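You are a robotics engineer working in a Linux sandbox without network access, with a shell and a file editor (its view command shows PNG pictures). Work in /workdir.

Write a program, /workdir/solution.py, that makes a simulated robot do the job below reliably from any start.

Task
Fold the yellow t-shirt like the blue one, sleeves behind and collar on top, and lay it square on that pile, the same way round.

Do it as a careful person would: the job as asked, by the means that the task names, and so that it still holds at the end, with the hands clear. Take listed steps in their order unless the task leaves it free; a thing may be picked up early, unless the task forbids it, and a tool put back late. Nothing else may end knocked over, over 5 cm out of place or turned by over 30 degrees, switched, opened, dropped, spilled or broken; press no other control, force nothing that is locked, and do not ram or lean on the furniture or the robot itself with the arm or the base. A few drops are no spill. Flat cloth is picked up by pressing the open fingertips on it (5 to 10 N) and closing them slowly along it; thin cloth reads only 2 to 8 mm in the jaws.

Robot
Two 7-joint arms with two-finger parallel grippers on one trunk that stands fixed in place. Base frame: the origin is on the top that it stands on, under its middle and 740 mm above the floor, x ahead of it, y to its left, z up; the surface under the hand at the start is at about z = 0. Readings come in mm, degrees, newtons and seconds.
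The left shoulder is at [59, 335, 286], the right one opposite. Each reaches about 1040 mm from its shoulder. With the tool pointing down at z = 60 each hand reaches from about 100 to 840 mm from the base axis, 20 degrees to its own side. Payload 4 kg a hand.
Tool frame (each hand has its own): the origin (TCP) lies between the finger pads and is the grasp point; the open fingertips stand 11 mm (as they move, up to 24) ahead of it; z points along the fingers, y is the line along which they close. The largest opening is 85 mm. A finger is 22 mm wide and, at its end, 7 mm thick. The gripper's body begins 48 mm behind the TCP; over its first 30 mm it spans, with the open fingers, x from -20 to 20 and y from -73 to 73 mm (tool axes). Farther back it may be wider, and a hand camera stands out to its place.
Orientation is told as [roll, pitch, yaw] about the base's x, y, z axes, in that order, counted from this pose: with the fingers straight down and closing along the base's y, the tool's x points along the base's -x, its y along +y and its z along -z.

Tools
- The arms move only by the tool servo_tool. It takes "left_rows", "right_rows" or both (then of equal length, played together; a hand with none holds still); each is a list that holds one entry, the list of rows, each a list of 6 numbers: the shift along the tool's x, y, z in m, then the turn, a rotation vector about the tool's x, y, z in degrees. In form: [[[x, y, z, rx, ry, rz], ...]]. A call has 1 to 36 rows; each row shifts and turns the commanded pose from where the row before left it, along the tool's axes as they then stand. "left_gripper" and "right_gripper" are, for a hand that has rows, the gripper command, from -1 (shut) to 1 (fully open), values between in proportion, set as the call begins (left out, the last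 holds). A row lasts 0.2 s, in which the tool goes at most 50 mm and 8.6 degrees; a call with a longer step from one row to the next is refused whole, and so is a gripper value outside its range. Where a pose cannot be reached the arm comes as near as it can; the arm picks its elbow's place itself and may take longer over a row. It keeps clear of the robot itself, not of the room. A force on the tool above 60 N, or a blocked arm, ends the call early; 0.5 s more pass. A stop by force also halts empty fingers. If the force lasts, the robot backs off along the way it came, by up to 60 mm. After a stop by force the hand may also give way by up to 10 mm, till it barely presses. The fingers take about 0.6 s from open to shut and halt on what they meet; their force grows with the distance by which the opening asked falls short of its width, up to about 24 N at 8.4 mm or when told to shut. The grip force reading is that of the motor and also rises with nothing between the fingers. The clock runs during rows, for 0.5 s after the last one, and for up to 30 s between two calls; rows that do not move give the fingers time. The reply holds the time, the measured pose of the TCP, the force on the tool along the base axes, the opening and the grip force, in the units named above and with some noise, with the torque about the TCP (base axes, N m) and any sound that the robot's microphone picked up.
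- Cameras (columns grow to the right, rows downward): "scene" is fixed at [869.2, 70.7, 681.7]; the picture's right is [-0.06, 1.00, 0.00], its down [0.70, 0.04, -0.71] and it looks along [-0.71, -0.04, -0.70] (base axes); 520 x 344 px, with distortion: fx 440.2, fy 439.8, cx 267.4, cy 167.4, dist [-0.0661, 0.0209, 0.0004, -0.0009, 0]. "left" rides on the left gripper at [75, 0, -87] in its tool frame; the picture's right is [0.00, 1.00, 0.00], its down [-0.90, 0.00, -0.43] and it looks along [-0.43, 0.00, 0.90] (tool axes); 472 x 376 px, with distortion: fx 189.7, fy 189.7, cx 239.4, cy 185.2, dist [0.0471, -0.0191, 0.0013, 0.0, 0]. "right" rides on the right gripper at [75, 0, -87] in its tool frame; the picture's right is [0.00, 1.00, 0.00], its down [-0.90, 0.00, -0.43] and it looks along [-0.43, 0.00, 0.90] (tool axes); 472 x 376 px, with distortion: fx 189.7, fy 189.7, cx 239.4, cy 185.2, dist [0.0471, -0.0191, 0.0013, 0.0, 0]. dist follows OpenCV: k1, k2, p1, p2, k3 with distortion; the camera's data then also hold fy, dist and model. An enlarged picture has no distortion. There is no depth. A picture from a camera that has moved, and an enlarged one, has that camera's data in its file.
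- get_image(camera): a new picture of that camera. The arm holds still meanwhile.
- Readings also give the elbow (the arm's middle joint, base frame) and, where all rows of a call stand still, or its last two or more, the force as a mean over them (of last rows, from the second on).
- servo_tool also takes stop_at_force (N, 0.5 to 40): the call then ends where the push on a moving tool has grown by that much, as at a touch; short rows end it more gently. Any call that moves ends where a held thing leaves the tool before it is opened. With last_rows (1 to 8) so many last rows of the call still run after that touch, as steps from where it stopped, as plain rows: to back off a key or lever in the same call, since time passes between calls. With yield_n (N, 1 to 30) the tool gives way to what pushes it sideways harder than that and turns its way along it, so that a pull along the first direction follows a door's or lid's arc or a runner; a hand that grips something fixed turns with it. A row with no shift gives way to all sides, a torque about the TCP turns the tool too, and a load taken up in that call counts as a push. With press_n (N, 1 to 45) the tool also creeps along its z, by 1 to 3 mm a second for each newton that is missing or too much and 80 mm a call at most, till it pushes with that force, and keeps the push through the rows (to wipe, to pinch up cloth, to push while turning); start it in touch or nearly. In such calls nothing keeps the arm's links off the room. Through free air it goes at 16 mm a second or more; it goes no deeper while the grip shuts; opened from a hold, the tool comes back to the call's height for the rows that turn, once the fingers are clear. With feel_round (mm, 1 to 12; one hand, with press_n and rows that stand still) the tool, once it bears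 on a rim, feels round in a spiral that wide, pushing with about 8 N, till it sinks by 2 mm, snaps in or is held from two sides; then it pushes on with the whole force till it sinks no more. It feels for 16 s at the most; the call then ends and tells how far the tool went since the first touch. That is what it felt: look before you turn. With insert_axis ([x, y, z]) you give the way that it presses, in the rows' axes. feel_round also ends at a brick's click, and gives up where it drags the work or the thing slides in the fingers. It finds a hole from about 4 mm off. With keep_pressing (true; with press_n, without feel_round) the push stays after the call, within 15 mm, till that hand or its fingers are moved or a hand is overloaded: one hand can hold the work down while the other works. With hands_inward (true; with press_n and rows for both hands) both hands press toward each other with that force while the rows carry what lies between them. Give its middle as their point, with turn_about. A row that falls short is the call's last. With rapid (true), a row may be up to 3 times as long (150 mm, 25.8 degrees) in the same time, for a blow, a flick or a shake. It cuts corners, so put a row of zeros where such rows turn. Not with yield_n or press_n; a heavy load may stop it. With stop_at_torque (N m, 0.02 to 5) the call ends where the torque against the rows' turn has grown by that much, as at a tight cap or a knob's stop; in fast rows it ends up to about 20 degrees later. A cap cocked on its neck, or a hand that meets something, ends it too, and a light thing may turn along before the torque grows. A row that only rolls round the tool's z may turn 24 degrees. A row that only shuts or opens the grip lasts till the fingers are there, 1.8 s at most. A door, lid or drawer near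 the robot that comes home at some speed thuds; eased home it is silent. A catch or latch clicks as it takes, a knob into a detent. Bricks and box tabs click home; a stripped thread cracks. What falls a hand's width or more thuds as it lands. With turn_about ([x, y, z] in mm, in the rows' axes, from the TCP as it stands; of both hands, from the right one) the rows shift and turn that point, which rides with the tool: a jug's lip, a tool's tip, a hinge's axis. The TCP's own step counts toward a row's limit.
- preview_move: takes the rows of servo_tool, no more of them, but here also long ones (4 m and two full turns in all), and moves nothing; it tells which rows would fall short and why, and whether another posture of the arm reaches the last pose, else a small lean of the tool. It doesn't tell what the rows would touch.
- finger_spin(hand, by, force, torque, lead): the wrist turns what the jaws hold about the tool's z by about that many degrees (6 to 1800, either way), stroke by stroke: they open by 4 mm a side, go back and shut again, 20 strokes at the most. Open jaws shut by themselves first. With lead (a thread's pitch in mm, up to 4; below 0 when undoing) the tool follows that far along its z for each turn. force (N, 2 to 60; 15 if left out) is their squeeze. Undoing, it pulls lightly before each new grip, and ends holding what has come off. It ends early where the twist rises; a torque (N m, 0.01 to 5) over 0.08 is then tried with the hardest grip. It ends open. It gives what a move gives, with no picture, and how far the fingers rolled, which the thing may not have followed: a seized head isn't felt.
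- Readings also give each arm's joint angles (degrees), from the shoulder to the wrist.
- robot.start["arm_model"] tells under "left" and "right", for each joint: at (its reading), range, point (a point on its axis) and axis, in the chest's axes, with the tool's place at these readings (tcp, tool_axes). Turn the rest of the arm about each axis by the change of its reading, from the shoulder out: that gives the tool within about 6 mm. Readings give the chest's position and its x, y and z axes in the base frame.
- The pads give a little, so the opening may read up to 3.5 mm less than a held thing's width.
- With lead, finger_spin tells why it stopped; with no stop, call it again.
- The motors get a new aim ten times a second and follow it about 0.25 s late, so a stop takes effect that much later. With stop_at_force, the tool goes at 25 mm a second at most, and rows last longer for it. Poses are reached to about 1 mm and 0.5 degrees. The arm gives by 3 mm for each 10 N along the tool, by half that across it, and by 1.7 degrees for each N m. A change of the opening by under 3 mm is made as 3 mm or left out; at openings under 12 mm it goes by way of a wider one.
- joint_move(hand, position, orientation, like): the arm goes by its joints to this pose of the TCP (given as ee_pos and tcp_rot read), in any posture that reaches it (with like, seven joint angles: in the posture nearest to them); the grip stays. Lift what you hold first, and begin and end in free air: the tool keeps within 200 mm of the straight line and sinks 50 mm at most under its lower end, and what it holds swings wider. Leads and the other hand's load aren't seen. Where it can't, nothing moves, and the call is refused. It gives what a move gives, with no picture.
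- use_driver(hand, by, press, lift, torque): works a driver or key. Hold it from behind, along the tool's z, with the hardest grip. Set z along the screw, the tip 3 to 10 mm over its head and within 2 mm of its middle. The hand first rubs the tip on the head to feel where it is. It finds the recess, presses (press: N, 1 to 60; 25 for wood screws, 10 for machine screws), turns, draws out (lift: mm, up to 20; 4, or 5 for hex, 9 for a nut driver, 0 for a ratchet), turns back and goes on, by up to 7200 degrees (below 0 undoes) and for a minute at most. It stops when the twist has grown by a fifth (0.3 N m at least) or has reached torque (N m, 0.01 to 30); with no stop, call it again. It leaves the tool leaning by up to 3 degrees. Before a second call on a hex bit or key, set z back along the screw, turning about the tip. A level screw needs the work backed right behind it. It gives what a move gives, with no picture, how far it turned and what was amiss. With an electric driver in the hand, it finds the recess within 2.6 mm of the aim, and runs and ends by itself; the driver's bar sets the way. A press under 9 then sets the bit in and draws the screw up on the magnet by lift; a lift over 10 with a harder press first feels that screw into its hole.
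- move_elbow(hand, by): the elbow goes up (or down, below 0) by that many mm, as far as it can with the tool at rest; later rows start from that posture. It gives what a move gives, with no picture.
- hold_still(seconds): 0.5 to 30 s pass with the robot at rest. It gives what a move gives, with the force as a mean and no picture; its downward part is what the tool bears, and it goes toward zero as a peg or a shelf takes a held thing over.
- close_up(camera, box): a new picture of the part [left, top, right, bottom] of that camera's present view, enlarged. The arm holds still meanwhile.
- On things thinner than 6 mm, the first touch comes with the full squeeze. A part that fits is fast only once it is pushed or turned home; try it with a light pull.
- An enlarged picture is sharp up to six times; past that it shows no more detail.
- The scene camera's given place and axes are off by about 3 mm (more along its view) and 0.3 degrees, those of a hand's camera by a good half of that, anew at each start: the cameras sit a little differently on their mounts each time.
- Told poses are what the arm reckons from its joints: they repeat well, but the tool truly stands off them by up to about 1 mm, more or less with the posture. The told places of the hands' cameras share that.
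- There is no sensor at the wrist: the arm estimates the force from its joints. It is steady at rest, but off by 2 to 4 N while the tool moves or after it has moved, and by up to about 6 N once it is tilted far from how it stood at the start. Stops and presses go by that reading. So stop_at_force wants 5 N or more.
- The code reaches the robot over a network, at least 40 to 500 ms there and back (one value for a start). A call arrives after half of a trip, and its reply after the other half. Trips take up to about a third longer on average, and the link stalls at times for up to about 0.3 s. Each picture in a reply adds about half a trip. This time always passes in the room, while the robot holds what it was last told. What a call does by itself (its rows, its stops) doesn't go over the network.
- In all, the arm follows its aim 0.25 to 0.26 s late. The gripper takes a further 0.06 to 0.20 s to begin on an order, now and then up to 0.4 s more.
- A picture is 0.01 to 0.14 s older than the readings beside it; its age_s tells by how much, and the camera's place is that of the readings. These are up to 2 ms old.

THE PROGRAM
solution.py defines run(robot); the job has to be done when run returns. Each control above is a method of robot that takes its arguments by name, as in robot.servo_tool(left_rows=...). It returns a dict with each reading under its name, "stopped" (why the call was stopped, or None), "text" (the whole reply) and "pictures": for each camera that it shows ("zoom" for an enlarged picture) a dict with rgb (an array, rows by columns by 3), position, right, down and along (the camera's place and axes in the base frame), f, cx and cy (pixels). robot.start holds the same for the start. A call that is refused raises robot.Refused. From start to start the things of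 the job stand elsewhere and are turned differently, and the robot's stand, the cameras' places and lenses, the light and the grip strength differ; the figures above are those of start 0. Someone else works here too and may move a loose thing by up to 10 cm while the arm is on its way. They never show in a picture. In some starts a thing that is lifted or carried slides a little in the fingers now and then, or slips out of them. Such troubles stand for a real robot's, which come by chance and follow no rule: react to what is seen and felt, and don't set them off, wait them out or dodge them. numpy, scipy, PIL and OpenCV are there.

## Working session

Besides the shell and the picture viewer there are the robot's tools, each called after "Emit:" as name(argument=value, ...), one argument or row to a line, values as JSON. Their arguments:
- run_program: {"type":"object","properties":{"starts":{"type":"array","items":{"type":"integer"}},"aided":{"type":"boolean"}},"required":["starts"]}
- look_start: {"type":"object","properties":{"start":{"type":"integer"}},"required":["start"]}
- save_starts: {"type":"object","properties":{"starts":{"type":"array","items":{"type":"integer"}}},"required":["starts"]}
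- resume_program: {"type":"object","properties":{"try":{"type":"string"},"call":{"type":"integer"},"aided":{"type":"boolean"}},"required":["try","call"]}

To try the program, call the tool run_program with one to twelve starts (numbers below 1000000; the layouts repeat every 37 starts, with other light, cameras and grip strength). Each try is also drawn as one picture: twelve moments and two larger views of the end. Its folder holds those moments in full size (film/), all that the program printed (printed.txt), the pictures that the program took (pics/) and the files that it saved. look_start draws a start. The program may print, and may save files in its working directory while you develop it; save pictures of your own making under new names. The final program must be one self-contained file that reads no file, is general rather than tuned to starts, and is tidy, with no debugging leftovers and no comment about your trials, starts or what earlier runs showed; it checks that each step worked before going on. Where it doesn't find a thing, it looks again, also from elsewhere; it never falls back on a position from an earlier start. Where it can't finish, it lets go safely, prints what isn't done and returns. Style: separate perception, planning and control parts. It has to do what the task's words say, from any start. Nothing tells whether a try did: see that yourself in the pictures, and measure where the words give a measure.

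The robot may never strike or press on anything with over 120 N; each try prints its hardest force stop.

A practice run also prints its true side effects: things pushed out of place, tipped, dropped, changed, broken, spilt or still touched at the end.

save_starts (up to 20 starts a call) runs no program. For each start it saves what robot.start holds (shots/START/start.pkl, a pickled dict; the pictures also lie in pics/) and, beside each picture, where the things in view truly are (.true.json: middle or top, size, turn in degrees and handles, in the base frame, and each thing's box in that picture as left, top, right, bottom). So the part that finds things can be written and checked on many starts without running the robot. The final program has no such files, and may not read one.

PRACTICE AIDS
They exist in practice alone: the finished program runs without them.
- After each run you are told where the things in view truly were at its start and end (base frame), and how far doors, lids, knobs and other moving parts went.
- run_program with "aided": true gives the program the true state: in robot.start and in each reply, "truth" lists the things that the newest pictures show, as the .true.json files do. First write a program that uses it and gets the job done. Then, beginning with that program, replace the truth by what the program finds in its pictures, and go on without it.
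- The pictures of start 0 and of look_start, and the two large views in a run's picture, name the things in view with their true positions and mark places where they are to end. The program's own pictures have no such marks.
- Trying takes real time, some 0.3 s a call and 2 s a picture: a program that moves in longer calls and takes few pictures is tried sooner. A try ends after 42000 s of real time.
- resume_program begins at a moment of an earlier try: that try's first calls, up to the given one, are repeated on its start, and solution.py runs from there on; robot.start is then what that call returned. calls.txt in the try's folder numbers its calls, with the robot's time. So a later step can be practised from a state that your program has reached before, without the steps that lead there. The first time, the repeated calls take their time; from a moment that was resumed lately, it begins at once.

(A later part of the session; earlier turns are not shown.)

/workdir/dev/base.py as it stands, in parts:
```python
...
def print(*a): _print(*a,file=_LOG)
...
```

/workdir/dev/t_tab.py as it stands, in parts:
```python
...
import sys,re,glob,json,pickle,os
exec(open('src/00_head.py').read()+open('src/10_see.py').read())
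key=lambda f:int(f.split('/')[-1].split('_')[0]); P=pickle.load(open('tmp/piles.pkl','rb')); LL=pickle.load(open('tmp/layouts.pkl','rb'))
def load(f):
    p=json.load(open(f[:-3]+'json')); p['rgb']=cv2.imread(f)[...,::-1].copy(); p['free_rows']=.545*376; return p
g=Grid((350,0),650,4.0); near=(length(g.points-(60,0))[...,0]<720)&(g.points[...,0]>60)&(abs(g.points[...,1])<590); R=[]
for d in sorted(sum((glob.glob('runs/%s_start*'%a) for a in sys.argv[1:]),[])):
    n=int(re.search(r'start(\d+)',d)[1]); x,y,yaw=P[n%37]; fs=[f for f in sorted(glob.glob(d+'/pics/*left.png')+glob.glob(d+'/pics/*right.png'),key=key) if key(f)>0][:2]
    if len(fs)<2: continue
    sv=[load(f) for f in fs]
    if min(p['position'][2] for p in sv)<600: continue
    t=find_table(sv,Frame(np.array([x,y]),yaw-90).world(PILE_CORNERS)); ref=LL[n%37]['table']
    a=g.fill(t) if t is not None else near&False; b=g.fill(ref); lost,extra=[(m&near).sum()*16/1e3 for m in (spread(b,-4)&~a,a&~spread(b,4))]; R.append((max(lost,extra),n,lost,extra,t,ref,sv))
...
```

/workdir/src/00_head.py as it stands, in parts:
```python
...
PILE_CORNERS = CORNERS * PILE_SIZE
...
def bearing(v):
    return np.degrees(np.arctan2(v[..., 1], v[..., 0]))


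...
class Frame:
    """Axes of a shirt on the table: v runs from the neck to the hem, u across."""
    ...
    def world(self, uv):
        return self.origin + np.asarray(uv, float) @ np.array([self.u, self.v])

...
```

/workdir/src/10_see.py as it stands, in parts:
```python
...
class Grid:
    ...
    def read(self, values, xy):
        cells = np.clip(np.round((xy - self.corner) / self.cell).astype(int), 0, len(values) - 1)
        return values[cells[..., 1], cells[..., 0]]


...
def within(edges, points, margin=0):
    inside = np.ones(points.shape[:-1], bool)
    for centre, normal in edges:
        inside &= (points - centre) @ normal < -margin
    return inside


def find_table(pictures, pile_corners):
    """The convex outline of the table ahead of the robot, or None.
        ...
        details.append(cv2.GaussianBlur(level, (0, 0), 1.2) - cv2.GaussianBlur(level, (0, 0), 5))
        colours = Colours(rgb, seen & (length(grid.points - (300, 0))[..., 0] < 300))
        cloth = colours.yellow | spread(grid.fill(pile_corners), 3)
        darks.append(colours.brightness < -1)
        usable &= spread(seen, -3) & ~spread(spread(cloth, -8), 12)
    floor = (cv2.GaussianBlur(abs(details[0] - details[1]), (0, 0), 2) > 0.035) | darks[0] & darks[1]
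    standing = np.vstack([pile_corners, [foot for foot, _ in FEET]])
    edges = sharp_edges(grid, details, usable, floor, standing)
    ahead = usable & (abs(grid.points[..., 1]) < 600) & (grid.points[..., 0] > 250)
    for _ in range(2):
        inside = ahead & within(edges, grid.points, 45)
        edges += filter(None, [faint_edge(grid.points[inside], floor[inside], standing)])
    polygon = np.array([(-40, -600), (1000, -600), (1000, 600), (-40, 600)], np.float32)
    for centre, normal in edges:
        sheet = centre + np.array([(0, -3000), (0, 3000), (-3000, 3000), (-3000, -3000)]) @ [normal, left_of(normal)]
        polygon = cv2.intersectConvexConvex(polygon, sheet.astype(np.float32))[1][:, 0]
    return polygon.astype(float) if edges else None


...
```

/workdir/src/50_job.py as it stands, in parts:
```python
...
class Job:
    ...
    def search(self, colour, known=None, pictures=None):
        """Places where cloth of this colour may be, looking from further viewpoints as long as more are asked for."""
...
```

View /workdir/tmp/a.png

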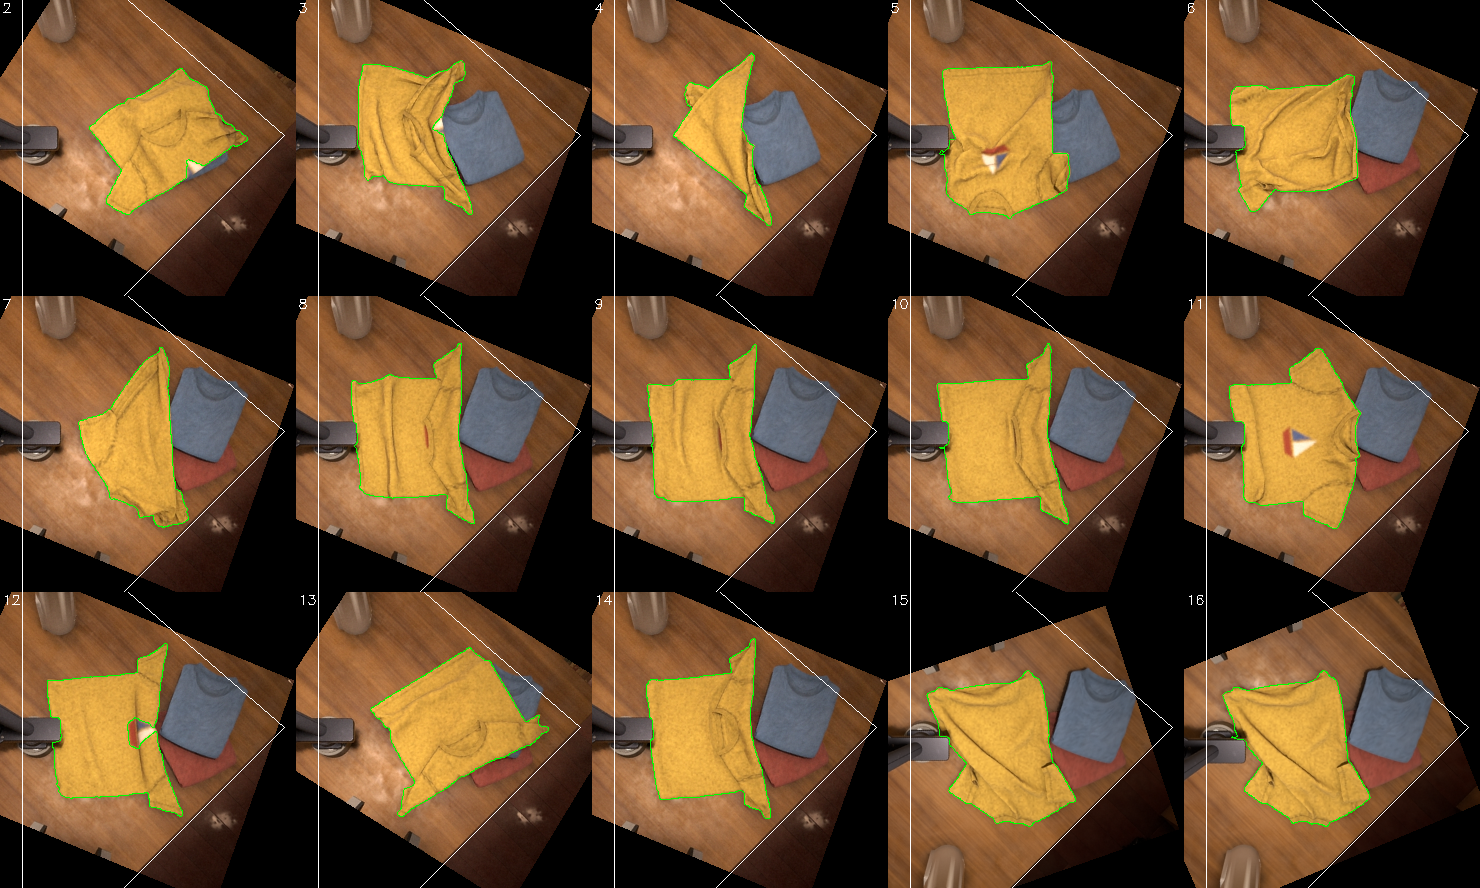

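```bash
cd /workdir && sed -i "s/ref=LL\[n%37\]\['table'\]/ref=LL.setdefault(n%37,{'table':t})['table']/" dev/t_tab.py && rm tmp/a.png && time OMP_NUM_THREADS=1 timeout 570 python3 dev/t_tab.py 02[2-9] 03? 04?
```

```text
132 [(2130, 21, 111, 0), (2301, 7, 91, 0), (2338, 7, 90, 0), (2486, 7, 73, 0), (2272, 15, 71, 0), (2484, 5, 0, 71), (2514, 35, 69, 0), (2225, 5, 0, 68), (2312, 18, 0, 67), (2497, 18, 0, 67), (2103, 31, 67, 0), (2154, 8, 0, 66), (2302, 8, 0, 66), (2214, 31, 64, 0), (2258, 1, 55, 0), (2207, 24, 48, 0), (2311, 17, 0, 48), (2500, 21, 46, 0), (2259, 2, 8, 43), (2222, 2, 5, 42), (2481, 2, 5, 42), (2079, 7, 34, 0), (2269, 12, 31, 0), (2184, 1, 31, 0), (2494, 15, 30, 5), (2072, 0, 30, 0), (2491, 12, 30, 0), (2073, 1, 29, 5), (2488, 9, 28, 0), (2216, 33, 26, 0), (2512, 33, 25, 0), (2513, 34, 24, 0), (2106, 34, 23, 0), (2291, 34, 21, 0), (2172, 26, 19, 0), (2313, 19, 18, 0), (2175, 29, 18, 0), (2285, 28, 0, 17), (2482, 3, 0, 16), (2205, 22, 10, 0), (2122, 13, 9, 0), (2495, 16, 7, 8), (2314, 20, 8, 0), (2503, 24, 7, 0), (2511, 32, 7, 0), (2502, 23, 6, 0), (2241, 21, 5, 0), (2074, 2, 5, 1), (2202, 19, 5, 0), (2276, 19, 5, 0), (2128, 19, 5, 0), (2498, 19, 5, 0), (2190, 7, 4, 0), (2173, 27, 4, 0), (2510, 31, 4, 0), (2077, 5, 0, 3), (2239, 19, 3, 0), (2279, 22, 2, 1), (2125, 16, 0, 2), (2166, 20, 2, 1), (2499, 20, 2, 2)]
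real	0m48.481s
user	0m44.764s
sys	0m1.506s
```

View /workdir/tmp/a.png

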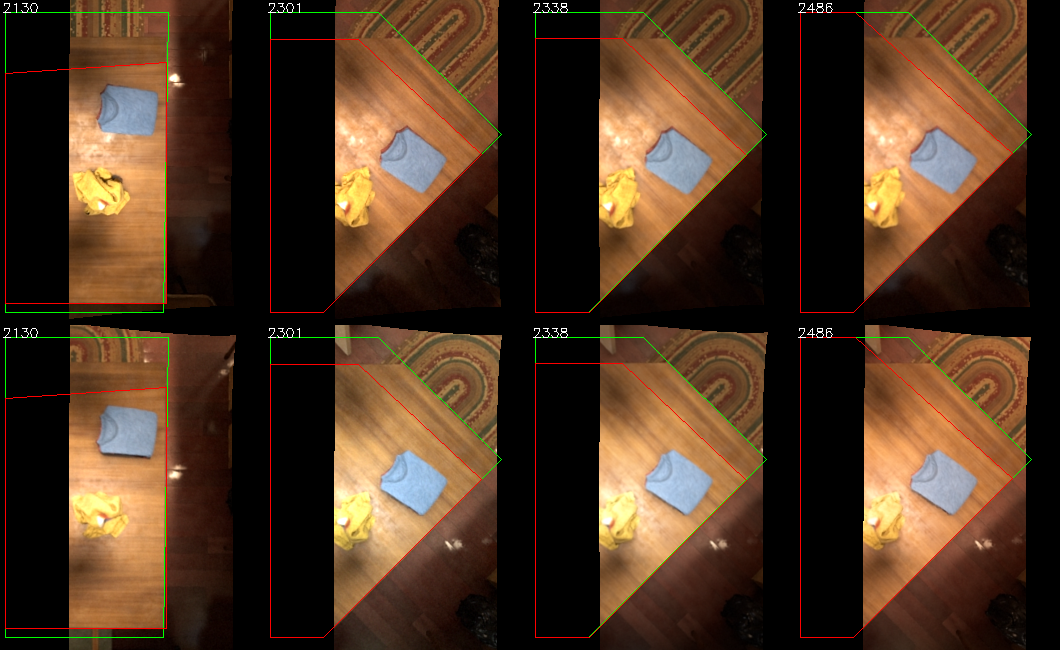

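```bash
cd /workdir && cat > dev/t_edge.py <<'EOF'
"""features of every edge that find_table accepts"""
import sys,re,glob,json,pickle,os
S=open('src/00_head.py').read()+open('src/10_see.py').read()
exec(S.replace("    polygon = np.array([(-40, -600)","    global DBG; DBG=dict(locals())\n    polygon = np.array([(-40, -600)").replace("    ahead = usable &","    nsharp=len(edges)\n    ahead = usable &"))
key=lambda f:int(f.split('/')[-1].split('_')[0]); P=pickle.load(open('tmp/piles.pkl','rb'))
def load(f):
    p=json.load(open(f[:-3]+'json')); p['rgb']=cv2.imread(f)[...,::-1].copy(); p['free_rows']=.545*376; return p
if not os.path.exists('tmp/surveys.pkl'):
    D={}
    for d in sorted(sum((glob.glob('runs/%s_start*'%a) for a in ('02[2-9]','03?','04?')),[])):
        n=int(re.search(r'start(\d+)',d)[1]); x,y,yaw=P[n%37]; sv=[load(f) for f in [f for f in sorted(glob.glob(d+'/pics/*left.png')+glob.glob(d+'/pics/*right.png'),key=key) if key(f)>0][:2]]
        if len(sv)==2 and min(p['position'][2] for p in sv)>600: D[n]=(sv,Frame(np.array([x,y]),yaw-90).world(PILE_CORNERS))
    pickle.dump(D,open('tmp/surveys.pkl','wb'))
R=[]
for n,(sv,pc) in pickle.load(open('tmp/surveys.pkl','rb')).items():
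    find_table(sv,pc); d=DBG; g=d['grid']; a,b=d['details']
    for i,(c,nm) in enumerate(d['edges']):
        others=[e for j,e in enumerate(d['edges']) if j!=i and e[1]@nm<0.97]; dist=(g.points-c)@nm
        band=d['usable']&(dist>18)&(dist<60)&within(others,g.points,16)
        corr=(a[band]@b[band])/np.sqrt((a[band]@a[band])*(b[band]@b[band])+1e-9)
        R.append((n%37,n,i>=d['nsharp'],bearing(nm),c@nm,band.sum(),corr,d['floor'][band].mean() if band.any() else 0))
R=np.array(R); pickle.dump(R,open('tmp/edges.pkl','wb'))
print(len(R),'corr hist',np.histogram(R[:,6],np.arange(-.4,1.01,.1))[0])
for r in R[R[:,6]>.25][np.argsort(R[R[:,6]>.25,6])]: print('L%d %d f%d %d/%d n%d c%.2f fl%.2f'%tuple(r),end=' | ')
EOF
OMP_NUM_THREADS=1 timeout 570 python3 dev/t_edge.py
```

```text
361 corr hist [ 5 12 16 20 38 26 22 20 46 54 46 18 10 23]
L9 2155 f0 -90/418 n1010 c0.26 fl1.00 | L4 2335 f0 -45/422 n1393 c0.26 fl0.97 | L23 2132 f0 90/594 n503 c0.26 fl0.96 | L22 2501 f0 -91/466 n675 c0.26 fl1.00 | L4 2372 f0 -45/422 n1421 c0.27 fl0.95 | L1 2184 f0 44/674 n1190 c0.28 fl0.90 | L23 2502 f0 90/598 n256 c0.30 fl0.98 | L2 2259 f0 0/506 n2914 c0.33 fl0.42 | L14 2493 f0 -2/746 n548 c0.34 fl1.00 | L32 2511 f1 29/742 n1402 c0.34 fl0.74 | L14 2086 f0 3/730 n614 c0.34 fl1.00 | L9 2303 f0 -90/418 n1010 c0.35 fl1.00 | L32 2215 f0 90/602 n149 c0.35 fl0.99 | L14 2493 f0 -47/766 n560 c0.36 fl0.92 | L20 2314 f0 0/650 n2542 c0.36 fl1.00 | L0 2479 f0 -90/418 n1270 c0.37 fl0.96 | L20 2166 f0 0/650 n2553 c0.37 fl1.00 | L20 2499 f0 0/650 n2578 c0.37 fl1.00 | L13 2122 f0 -45/398 n2171 c0.38 fl0.86 | L14 2234 f0 -1/742 n597 c0.38 fl0.96 | L8 2302 f0 -91/506 n807 c0.38 fl1.00 | L2 2222 f0 0/502 n2921 c0.39 fl0.45 | L23 2317 f0 0/650 n2601 c0.39 fl0.92 | L22 2094 f0 -90/462 n640 c0.39 fl1.00 | L24 2207 f0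 -91/466 n818 c0.40 fl1.00 | L32 2252 f0 91/594 n240 c0.40 fl0.93 | L33 2512 f0 0/550 n2323 c0.40 fl0.51 | L6 2115 f0 -91/462 n796 c0.40 fl1.00 | L14 2271 f0 45/502 n2325 c0.40 fl0.50 | L14 2493 f0 45/502 n1880 c0.40 fl0.64 | L2 2222 f0 -90/570 n238 c0.40 fl1.00 | L29 2508 f0 0/654 n2740 c0.41 fl0.95 | L0 2331 f0 0/754 n2510 c0.41 fl1.00 | L36 2219 f0 0/550 n2636 c0.41 fl0.51 | L6 2300 f0 -91/466 n807 c0.41 fl1.00 | L11 2490 f0 0/502 n2540 c0.41 fl0.44 | L3 2482 f0 0/554 n2532 c0.41 fl0.55 | L2 2481 f0 0/502 n2914 c0.42 fl0.41 | L34 2291 f0 0/502 n2330 c0.42 fl0.41 | L24 2503 f0 -91/462 n796 c0.42 fl1.00 | L2 2259 f0 -91/558 n324 c0.43 fl0.98 | L0 2220 f0 0/750 n2462 c0.43 fl1.00 | L29 2175 f0 0/650 n2560 c0.43 fl1.00 | L24 2503 f0 90/570 n683 c0.43 fl0.76 | L17 2200 f0 0/646 n2307 c0.43 fl1.00 | L14 2234 f0 -46/789 n459 c0.44 fl1.00 | L8 2487 f0 -90/518 n760 c0.44 fl0.97 | L9 2303 f0 0/650 n2487 c0.45 fl0.99 | L17 2496 f0 0/646 n2308 c0.45 fl0.99 | L3 2112 f0 0/550 n2313 c0.45 fl0.52 | L10 2304 f0 90/606 n188 c0.46 fl0.89 | L13 2270 f0 -45/402 n2322 c0.46 fl0.79 | L11 2083 f0 0/502 n2500 c0.46 fl0.47 | L12 2121 f0 -45/546 n2322 c0.46 fl0.90 | L23 2132 f0 0/650 n2560 c0.46 fl1.00 | L25 2356 f0 90/622 n30 c0.46 fl0.67 | L26 2172 f0 90/542 n750 c0.47 fl0.89 | L6 2485 f0 0/554 n2580 c0.47 fl0.59 | L32 2289 f0 91/598 n205 c0.47 fl0.87 | L6 2300 f0 89/602 n334 c0.47 fl0.91 | L22 2501 f0 0/502 n2670 c0.48 fl0.45 | L8 2154 f0 0/550 n2768 c0.48 fl0.59 | L26 2505 f0 -90/518 n760 c0.48 fl0.92 | L9 2488 f0 0/650 n2329 c0.48 fl0.98 | L7 2079 f0 -45/546 n2339 c0.48 fl0.91 | L23 2502 f0 0/650 n2506 c0.48 fl1.00 | L3 2223 f0 0/550 n2320 c0.48 fl0.53 | L34 2143 f0 0/498 n2534 c0.48 fl0.38 | L27 2506 f0 -92/454 n948 c0.49 fl1.00 | L6 2485 f0 -91/462 n818 c0.49 fl0.99 | L26 2172 f0 -91/514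 n818 c0.49 fl1.00 | L0 2479 f0 0/754 n2474 c0.49 fl1.00 | L23 2502 f0 89/578 n841 c0.50 fl0.69 | L28 2285 f0 0/502 n2550 c0.50 fl0.38 | L16 2236 f0 -45/497 n2340 c0.50 fl0.78 | L6 2115 f0 0/546 n2664 c0.50 fl0.57 | L24 2503 f0 0/546 n2520 c0.51 fl0.65 | L13 2196 f0 -45/398 n2284 c0.51 fl0.77 | L17 2311 f0 0/650 n2560 c0.51 fl1.00 | L27 2173 f0 88/586 n625 c0.51 fl0.68 | L22 2094 f0 0/502 n2646 c0.51 fl0.37 | L5 2077 f0 48/562 n2083 c0.51 fl0.21 | L13 2492 f0 -44/398 n2267 c0.52 fl0.82 | L7 2486 f0 48/566 n2092 c0.52 fl0.22 | L19 2498 f0 -45/497 n2269 c0.52 fl0.61 | L29 2508 f0 -90/518 n1010 c0.52 fl0.92 | L15 2087 f0 -45/546 n2345 c0.52 fl0.96 | L29 2175 f0 90/546 n1010 c0.53 fl0.62 | L8 2487 f0 0/550 n2320 c0.53 fl0.68 | L17 2163 f0 0/650 n2340 c0.53 fl1.00 | L22 2205 f0 0/502 n2571 c0.53 fl0.40 | L9 2155 f0 0/650 n2509 c0.53 fl1.00 | L26 2505 f0 0/550 n2774 c0.54 fl0.54 | L19 2350 f0 -45/497 n2346 c0.54 fl0.81 | L3 2297 f0 0/550 n2323 c0.54 fl0.54 | L24 2170 f0 1/550 n2711 c0.54 fl0.59 | L7 2190 f0 -45/546 n2332 c0.54 fl0.87 | L19 2276 f0 -45/497 n2276 c0.54 fl0.78 | L13 2233 f0 -45/394 n2269 c0.54 fl0.75 | L8 2302 f0 0/550 n2772 c0.55 fl0.64 | L21 2241 f0 -90/570 n255 c0.55 fl0.99 | L8 2154 f0 -90/522 n760 c0.55 fl1.00 | L33 2142 f0 0/554 n2530 c0.55 fl0.48 | L24 2207 f0 0/554 n2354 c0.55 fl0.55 | L28 2507 f0 0/502 n2310 c0.55 fl0.31 | L23 2502 f0 -90/470 n1010 c0.56 fl0.96 | L2 2074 f0 -90/570 n263 c0.56 fl1.00 | L28 2100 f0 0/502 n2320 c0.56 fl0.40 | L34 2513 f0 0/502 n2330 c0.56 fl0.35 | L11 2231 f0 0/502 n2526 c0.57 fl0.33 | L18 2312 f0 -90/518 n890 c0.57 fl0.99 | L19 2202 f0 -45/497 n2291 c0.57 fl0.79 | L15 2198 f0 -45/546 n2310 c0.57 fl0.90 | L33 2216 f0 0/550 n2350 c0.58 fl0.56 | L19 2239 f0 -45/497 n2291 c0.58 fl0.80 | L15 2494 f0 -45/546 n2337 c0.58 fl0.78 |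 L34 2106 f0 0/498 n2320 c0.58 fl0.39 | L18 2164 f0 -90/522 n903 c0.58 fl0.95 | L0 2442 f0 0/750 n2471 c0.59 fl1.00 | L22 2279 f0 0/498 n2426 c0.59 fl0.37 | L19 2461 f0 -45/502 n2339 c0.59 fl0.61 | L1 2258 f0 47/570 n2097 c0.59 fl0.23 | L10 2489 f0 -45/497 n2340 c0.59 fl0.73 | L15 2124 f0 -45/546 n2334 c0.60 fl0.95 | L16 2495 f0 -45/497 n2345 c0.60 fl0.91 | L14 2234 f0 45/497 n1875 c0.60 fl0.67 | L11 2268 f0 0/498 n2537 c0.60 fl0.38 | L26 2172 f0 0/550 n2580 c0.60 fl0.57 | L30 2176 f0 -90/470 n870 c0.61 fl1.00 | L32 2289 f0 -45/497 n2340 c0.61 fl0.56 | L12 2232 f0 -45/546 n2316 c0.61 fl0.83 | L24 2170 f0 -91/462 n840 c0.62 fl1.00 | L1 2480 f0 -45/546 n2330 c0.62 fl0.87 | L30 2509 f0 -90/470 n880 c0.62 fl1.00 | L12 2491 f0 -45/546 n2337 c0.63 fl0.71 | L36 2219 f0 -89/466 n790 c0.63 fl0.98 | L1 2184 f0 -45/550 n2310 c0.63 fl0.82 | L5 2225 f0 -45/546 n2327 c0.63 fl0.83 | L18 2497 f0 -90/514 n880 c0.63 fl0.90 | L21 2130 f0 -90/566 n284 c0.63 fl0.95 | L14 2086 f0 45/502 n1808 c0.64 fl0.46 | L1 2258 f0 -45/546 n2218 c0.64 fl0.69 | L32 2252 f0 -45/497 n2340 c0.64 fl0.56 | L0 2072 f0 0/746 n2320 c0.64 fl1.00 | L24 2170 f0 89/598 n393 c0.64 fl0.85 | L31 2510 f0 -45/546 n2323 c0.64 fl0.84 | L29 2175 f0 -90/514 n1010 c0.64 fl0.89 | L21 2500 f1 90/502 n850 c0.65 fl0.80 | L32 2511 f0 -45/494 n2166 c0.65 fl0.81 | L32 2215 f0 -45/497 n2340 c0.65 fl0.78 | L4 2335 f0 45/450 n1511 c0.65 fl0.90 | L2 2481 f0 -90/570 n238 c0.65 fl0.97 | L21 2500 f0 -90/570 n214 c0.65 fl0.84 | L2 2074 f0 1/490 n2590 c0.65 fl0.55 | L6 2300 f0 0/546 n2590 c0.66 fl0.51 | L15 2272 f0 -45/546 n2237 c0.66 fl0.86 | L20 2166 f1 92/442 n1066 c0.66 fl0.78 | L24 2207 f0 90/598 n219 c0.66 fl0.74 | L12 2269 f0 -45/546 n2336 c0.67 fl0.86 | L5 2077 f0 -45/546 n2210 c0.67 fl0.94 | L19 2313 f0 -45/497 n2334 c0.67 fl0.59 | L16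 2125 f0 -45/497 n2325 c0.67 fl0.78 | L7 2301 f0 -45/546 n2206 c0.68 fl0.65 | L17 2200 f0 -90/462 n1000 c0.68 fl0.97 | L5 2484 f0 -45/546 n2322 c0.68 fl0.87 | L19 2128 f0 -45/497 n2266 c0.69 fl0.80 | L7 2338 f0 -45/550 n2203 c0.69 fl0.86 | L4 2409 f0 45/450 n1511 c0.69 fl0.90 | L17 2311 f0 -90/466 n1020 c0.69 fl0.99 | L23 2317 f0 -90/462 n1010 c0.69 fl0.96 | L32 2178 f0 -45/497 n2340 c0.69 fl0.75 | L4 2483 f0 45/450 n1511 c0.70 fl0.89 | L17 2496 f0 -90/466 n1010 c0.71 fl0.99 | L10 2304 f0 -45/494 n2329 c0.71 fl0.84 | L1 2073 f0 -45/546 n2331 c0.71 fl0.66 | L7 2486 f0 -45/546 n2239 c0.71 fl0.81 | L2 2074 f0 84/505 n623 c0.72 fl0.73 | L17 2163 f0 -90/470 n1020 c0.72 fl0.95 | L20 2314 f0 95/398 n1074 c0.73 fl0.77 | L23 2132 f0 -90/466 n1010 c0.73 fl0.97 | L10 2119 f0 -45/497 n2353 c0.73 fl0.77 | L35 2440 f0 -45/450 n1888 c0.74 fl0.71 | L27 2173 f0 -90/466 n886 c0.75 fl1.00 | L4 2372 f0 45/450 n1526 c0.75 fl0.73 | L31 2103 f0 91/522 n96 c0.76 fl0.91 | L7 2301 f0 90/490 n41 c0.76 fl0.83 | L31 2214 f0 -45/546 n2320 c0.77 fl0.94 | L31 2103 f0 -45/546 n2328 c0.78 fl0.88 | L35 2514 f0 -45/450 n1722 c0.78 fl0.59 | L35 2403 f0 -45/450 n1894 c0.79 fl0.70 | L31 2214 f0 90/534 n71 c0.84 fl1.00 | L20 2499 f1 92/446 n1055 c0.84 fl0.63 | L35 2366 f0 -45/450 n1901 c0.85 fl0.57 | L28 2507 f0 92/522 n664 c0.85 fl0.04 | L7 2338 f0 90/494 n32 c0.86 fl0.72 | L8 2487 f0 92/422 n812 c0.88 fl0.01 | L17 2163 f0 95/438 n1057 c0.89 fl0.00 | L7 2338 f0 47/570 n1579 c0.89 fl0.03 | L7 2301 f0 47/570 n1550 c0.90 fl0.03 | L15 2272 f0 48/566 n1595 c0.90 fl0.02 | L30 2509 f0 91/474 n936 c0.91 fl0.00 | L0 2072 f0 93/501 n1315 c0.92 fl0.02 | L17 2200 f0 92/470 n1056 c0.92 fl0.01 | L34 2106 f0 92/522 n664 c0.92 fl0.02 | L28 2100 f0 92/522 n675 c0.92 fl0.03 | L34 2513 f0 93/514 n676 c0.93 fl0.00 | L24 2207 f0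 93/465 n798 c0.93 fl0.01 | L31 2103 f0 48/614 n1567 c0.93 fl0.00 | L34 2291 f0 92/526 n676 c0.94 fl0.02 | L18 2164 f0 93/413 n906 c0.94 fl0.00 | L21 2130 f0 94/353 n939 c0.95 fl0.10 | L35 2514 f0 49/462 n1574 c0.95 fl0.01 | L17 2496 f0 93/454 n1058 c0.95 fl0.00 | L9 2488 f0 93/506 n1075 c0.95 fl0.01 | L3 2112 f0 93/509 n800 c0.96 fl0.00 | L31 2214 f0 48/614 n1574 c0.96 fl0.01 | L3 2297 f0 93/509 n800 c0.97 fl0.00 | L15 2272 f0 89/502 n10 c0.97 fl0.00 | L33 2512 f0 93/514 n800 c0.97 fl0.00 | L3 2223 f0 91/530 n818 c0.97 fl0.00 | L33 2216 f0 94/505 n800 c0.97 fl0.00 | L30 2176 f0 90/478 n880 c0.97 fl0.00 | L11 2083 f0 90/618 n11 c0.99 fl0.00 | 
```

```bash
cd /workdir && wc -l src/*.py && cat src/00_head.py
```

```text
  107 src/00_head.py
  424 src/10_see.py
  273 src/20_arm.py
  185 src/30_moves.py
  218 src/35_choose.py
  158 src/40_arms.py
  356 src/50_job.py
 1721 total
"""Fold the yellow t-shirt and lay it square on the pile of folded shirts.

The shirt is spread out, laid face down, folded at both sides and in half, and
turned over on to the pile. Every step starts from a new look at the shirt.
Lengths are in mm and angles in degrees, in the robot's base frame.
"""
from dataclasses import dataclass
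from itertools import permutations

import cv2
import numpy as np
from scipy.spatial import cKDTree
from scipy.spatial.transform import Rotation

HANDS = ("left", "right")

# Half the outline of the flat shirt: (across from the middle, along from the neck).
HALF_PATTERN = np.array([(52, 0), (140, 45), (238, 102), (205, 178), (158, 178), (158, 438)], float)
PATTERN = np.vstack([HALF_PATTERN, HALF_PATTERN[::-1] * (-1, 1)])
BODY_WIDTH, BODY_LENGTH, SLEEVE_SPAN = 316.0, 438.0, 476.0
FOLDED_WIDTH, FOLDED_LENGTH = 180.0, 220.0
# The side creases run in toward the hem, which then stays hidden behind the chest: their (u, v) at both ends.
CREASE_U, CREASE_V = (95.0, 78.0), (0.0, BODY_LENGTH)
PILE_SIZE, PILE_HEIGHT = np.array([189.0, 229.0]), 42.0
CORNERS = np.array([(-1, -1), (1, -1), (1, 1), (-1, 1)]) / 2
PILE_CORNERS = CORNERS * PILE_SIZE
ROUNDING = 5.0  # a folded shirt's round edges make it look so much smaller than it is

# Where the robot stands on the table: middle and radius of its three feet.
FEET = (((59, 335), 50), ((59, -335), 50), ((0, 0), 45))


# ================================================================ geometry

def length(v):
    return np.sqrt(np.einsum("...i,...i", v, v))[..., None]


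def dot(a, b):
    return (a * b).sum(-1, keepdims=True)


def cross(a, b):
    return a[..., [1, 2, 0]] * b[..., [2, 0, 1]] - a[..., [2, 0, 1]] * b[..., [1, 2, 0]]


def unit(v):
    return v / np.maximum(length(v), 1e-9)


def distance(a, b):
    return float(np.linalg.norm(np.subtract(a, b)))


def left_of(v):
    return np.stack([-v[..., 1], v[..., 0]], -1)


def direction(angle):
    return np.stack([np.cos(np.radians(angle)), np.sin(np.radians(angle))], -1)


def bearing(v):
    return np.degrees(np.arctan2(v[..., 1], v[..., 0]))


def nearest_turn(angle, reference):
    return angle + 360 * np.round((reference - angle) / 360)


def dense(polygon, spacing):
    """Points all round a polygon."""
    return np.vstack([np.linspace(a, b, int(distance(a, b) / spacing) + 1, endpoint=False)
                      for a, b in zip(polygon, np.roll(polygon, -1, 0))])


def by_cost(entries):
    return sorted(entries, key=lambda entry: entry[0])


def mirrored(points):
    return np.vstack([points, np.array(points) * (-1, 1)]).astype(float)


@dataclass
class Frame:
    """Axes of a shirt on the table: v runs from the neck to the hem, u across."""
    origin: np.ndarray
    angle: float

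    @property
    def v(self):
        return direction(self.angle)

    @property
    def u(self):
        return left_of(self.v)

    def world(self, uv):
        return self.origin + np.asarray(uv, float) @ np.array([self.u, self.v])

    def local(self, xy):
        return (xy - self.origin) @ np.array([self.u, self.v]).T

    def moved(self, u, v, turn=0.0):
        return Frame(self.world((u, v)), self.angle + turn)
```

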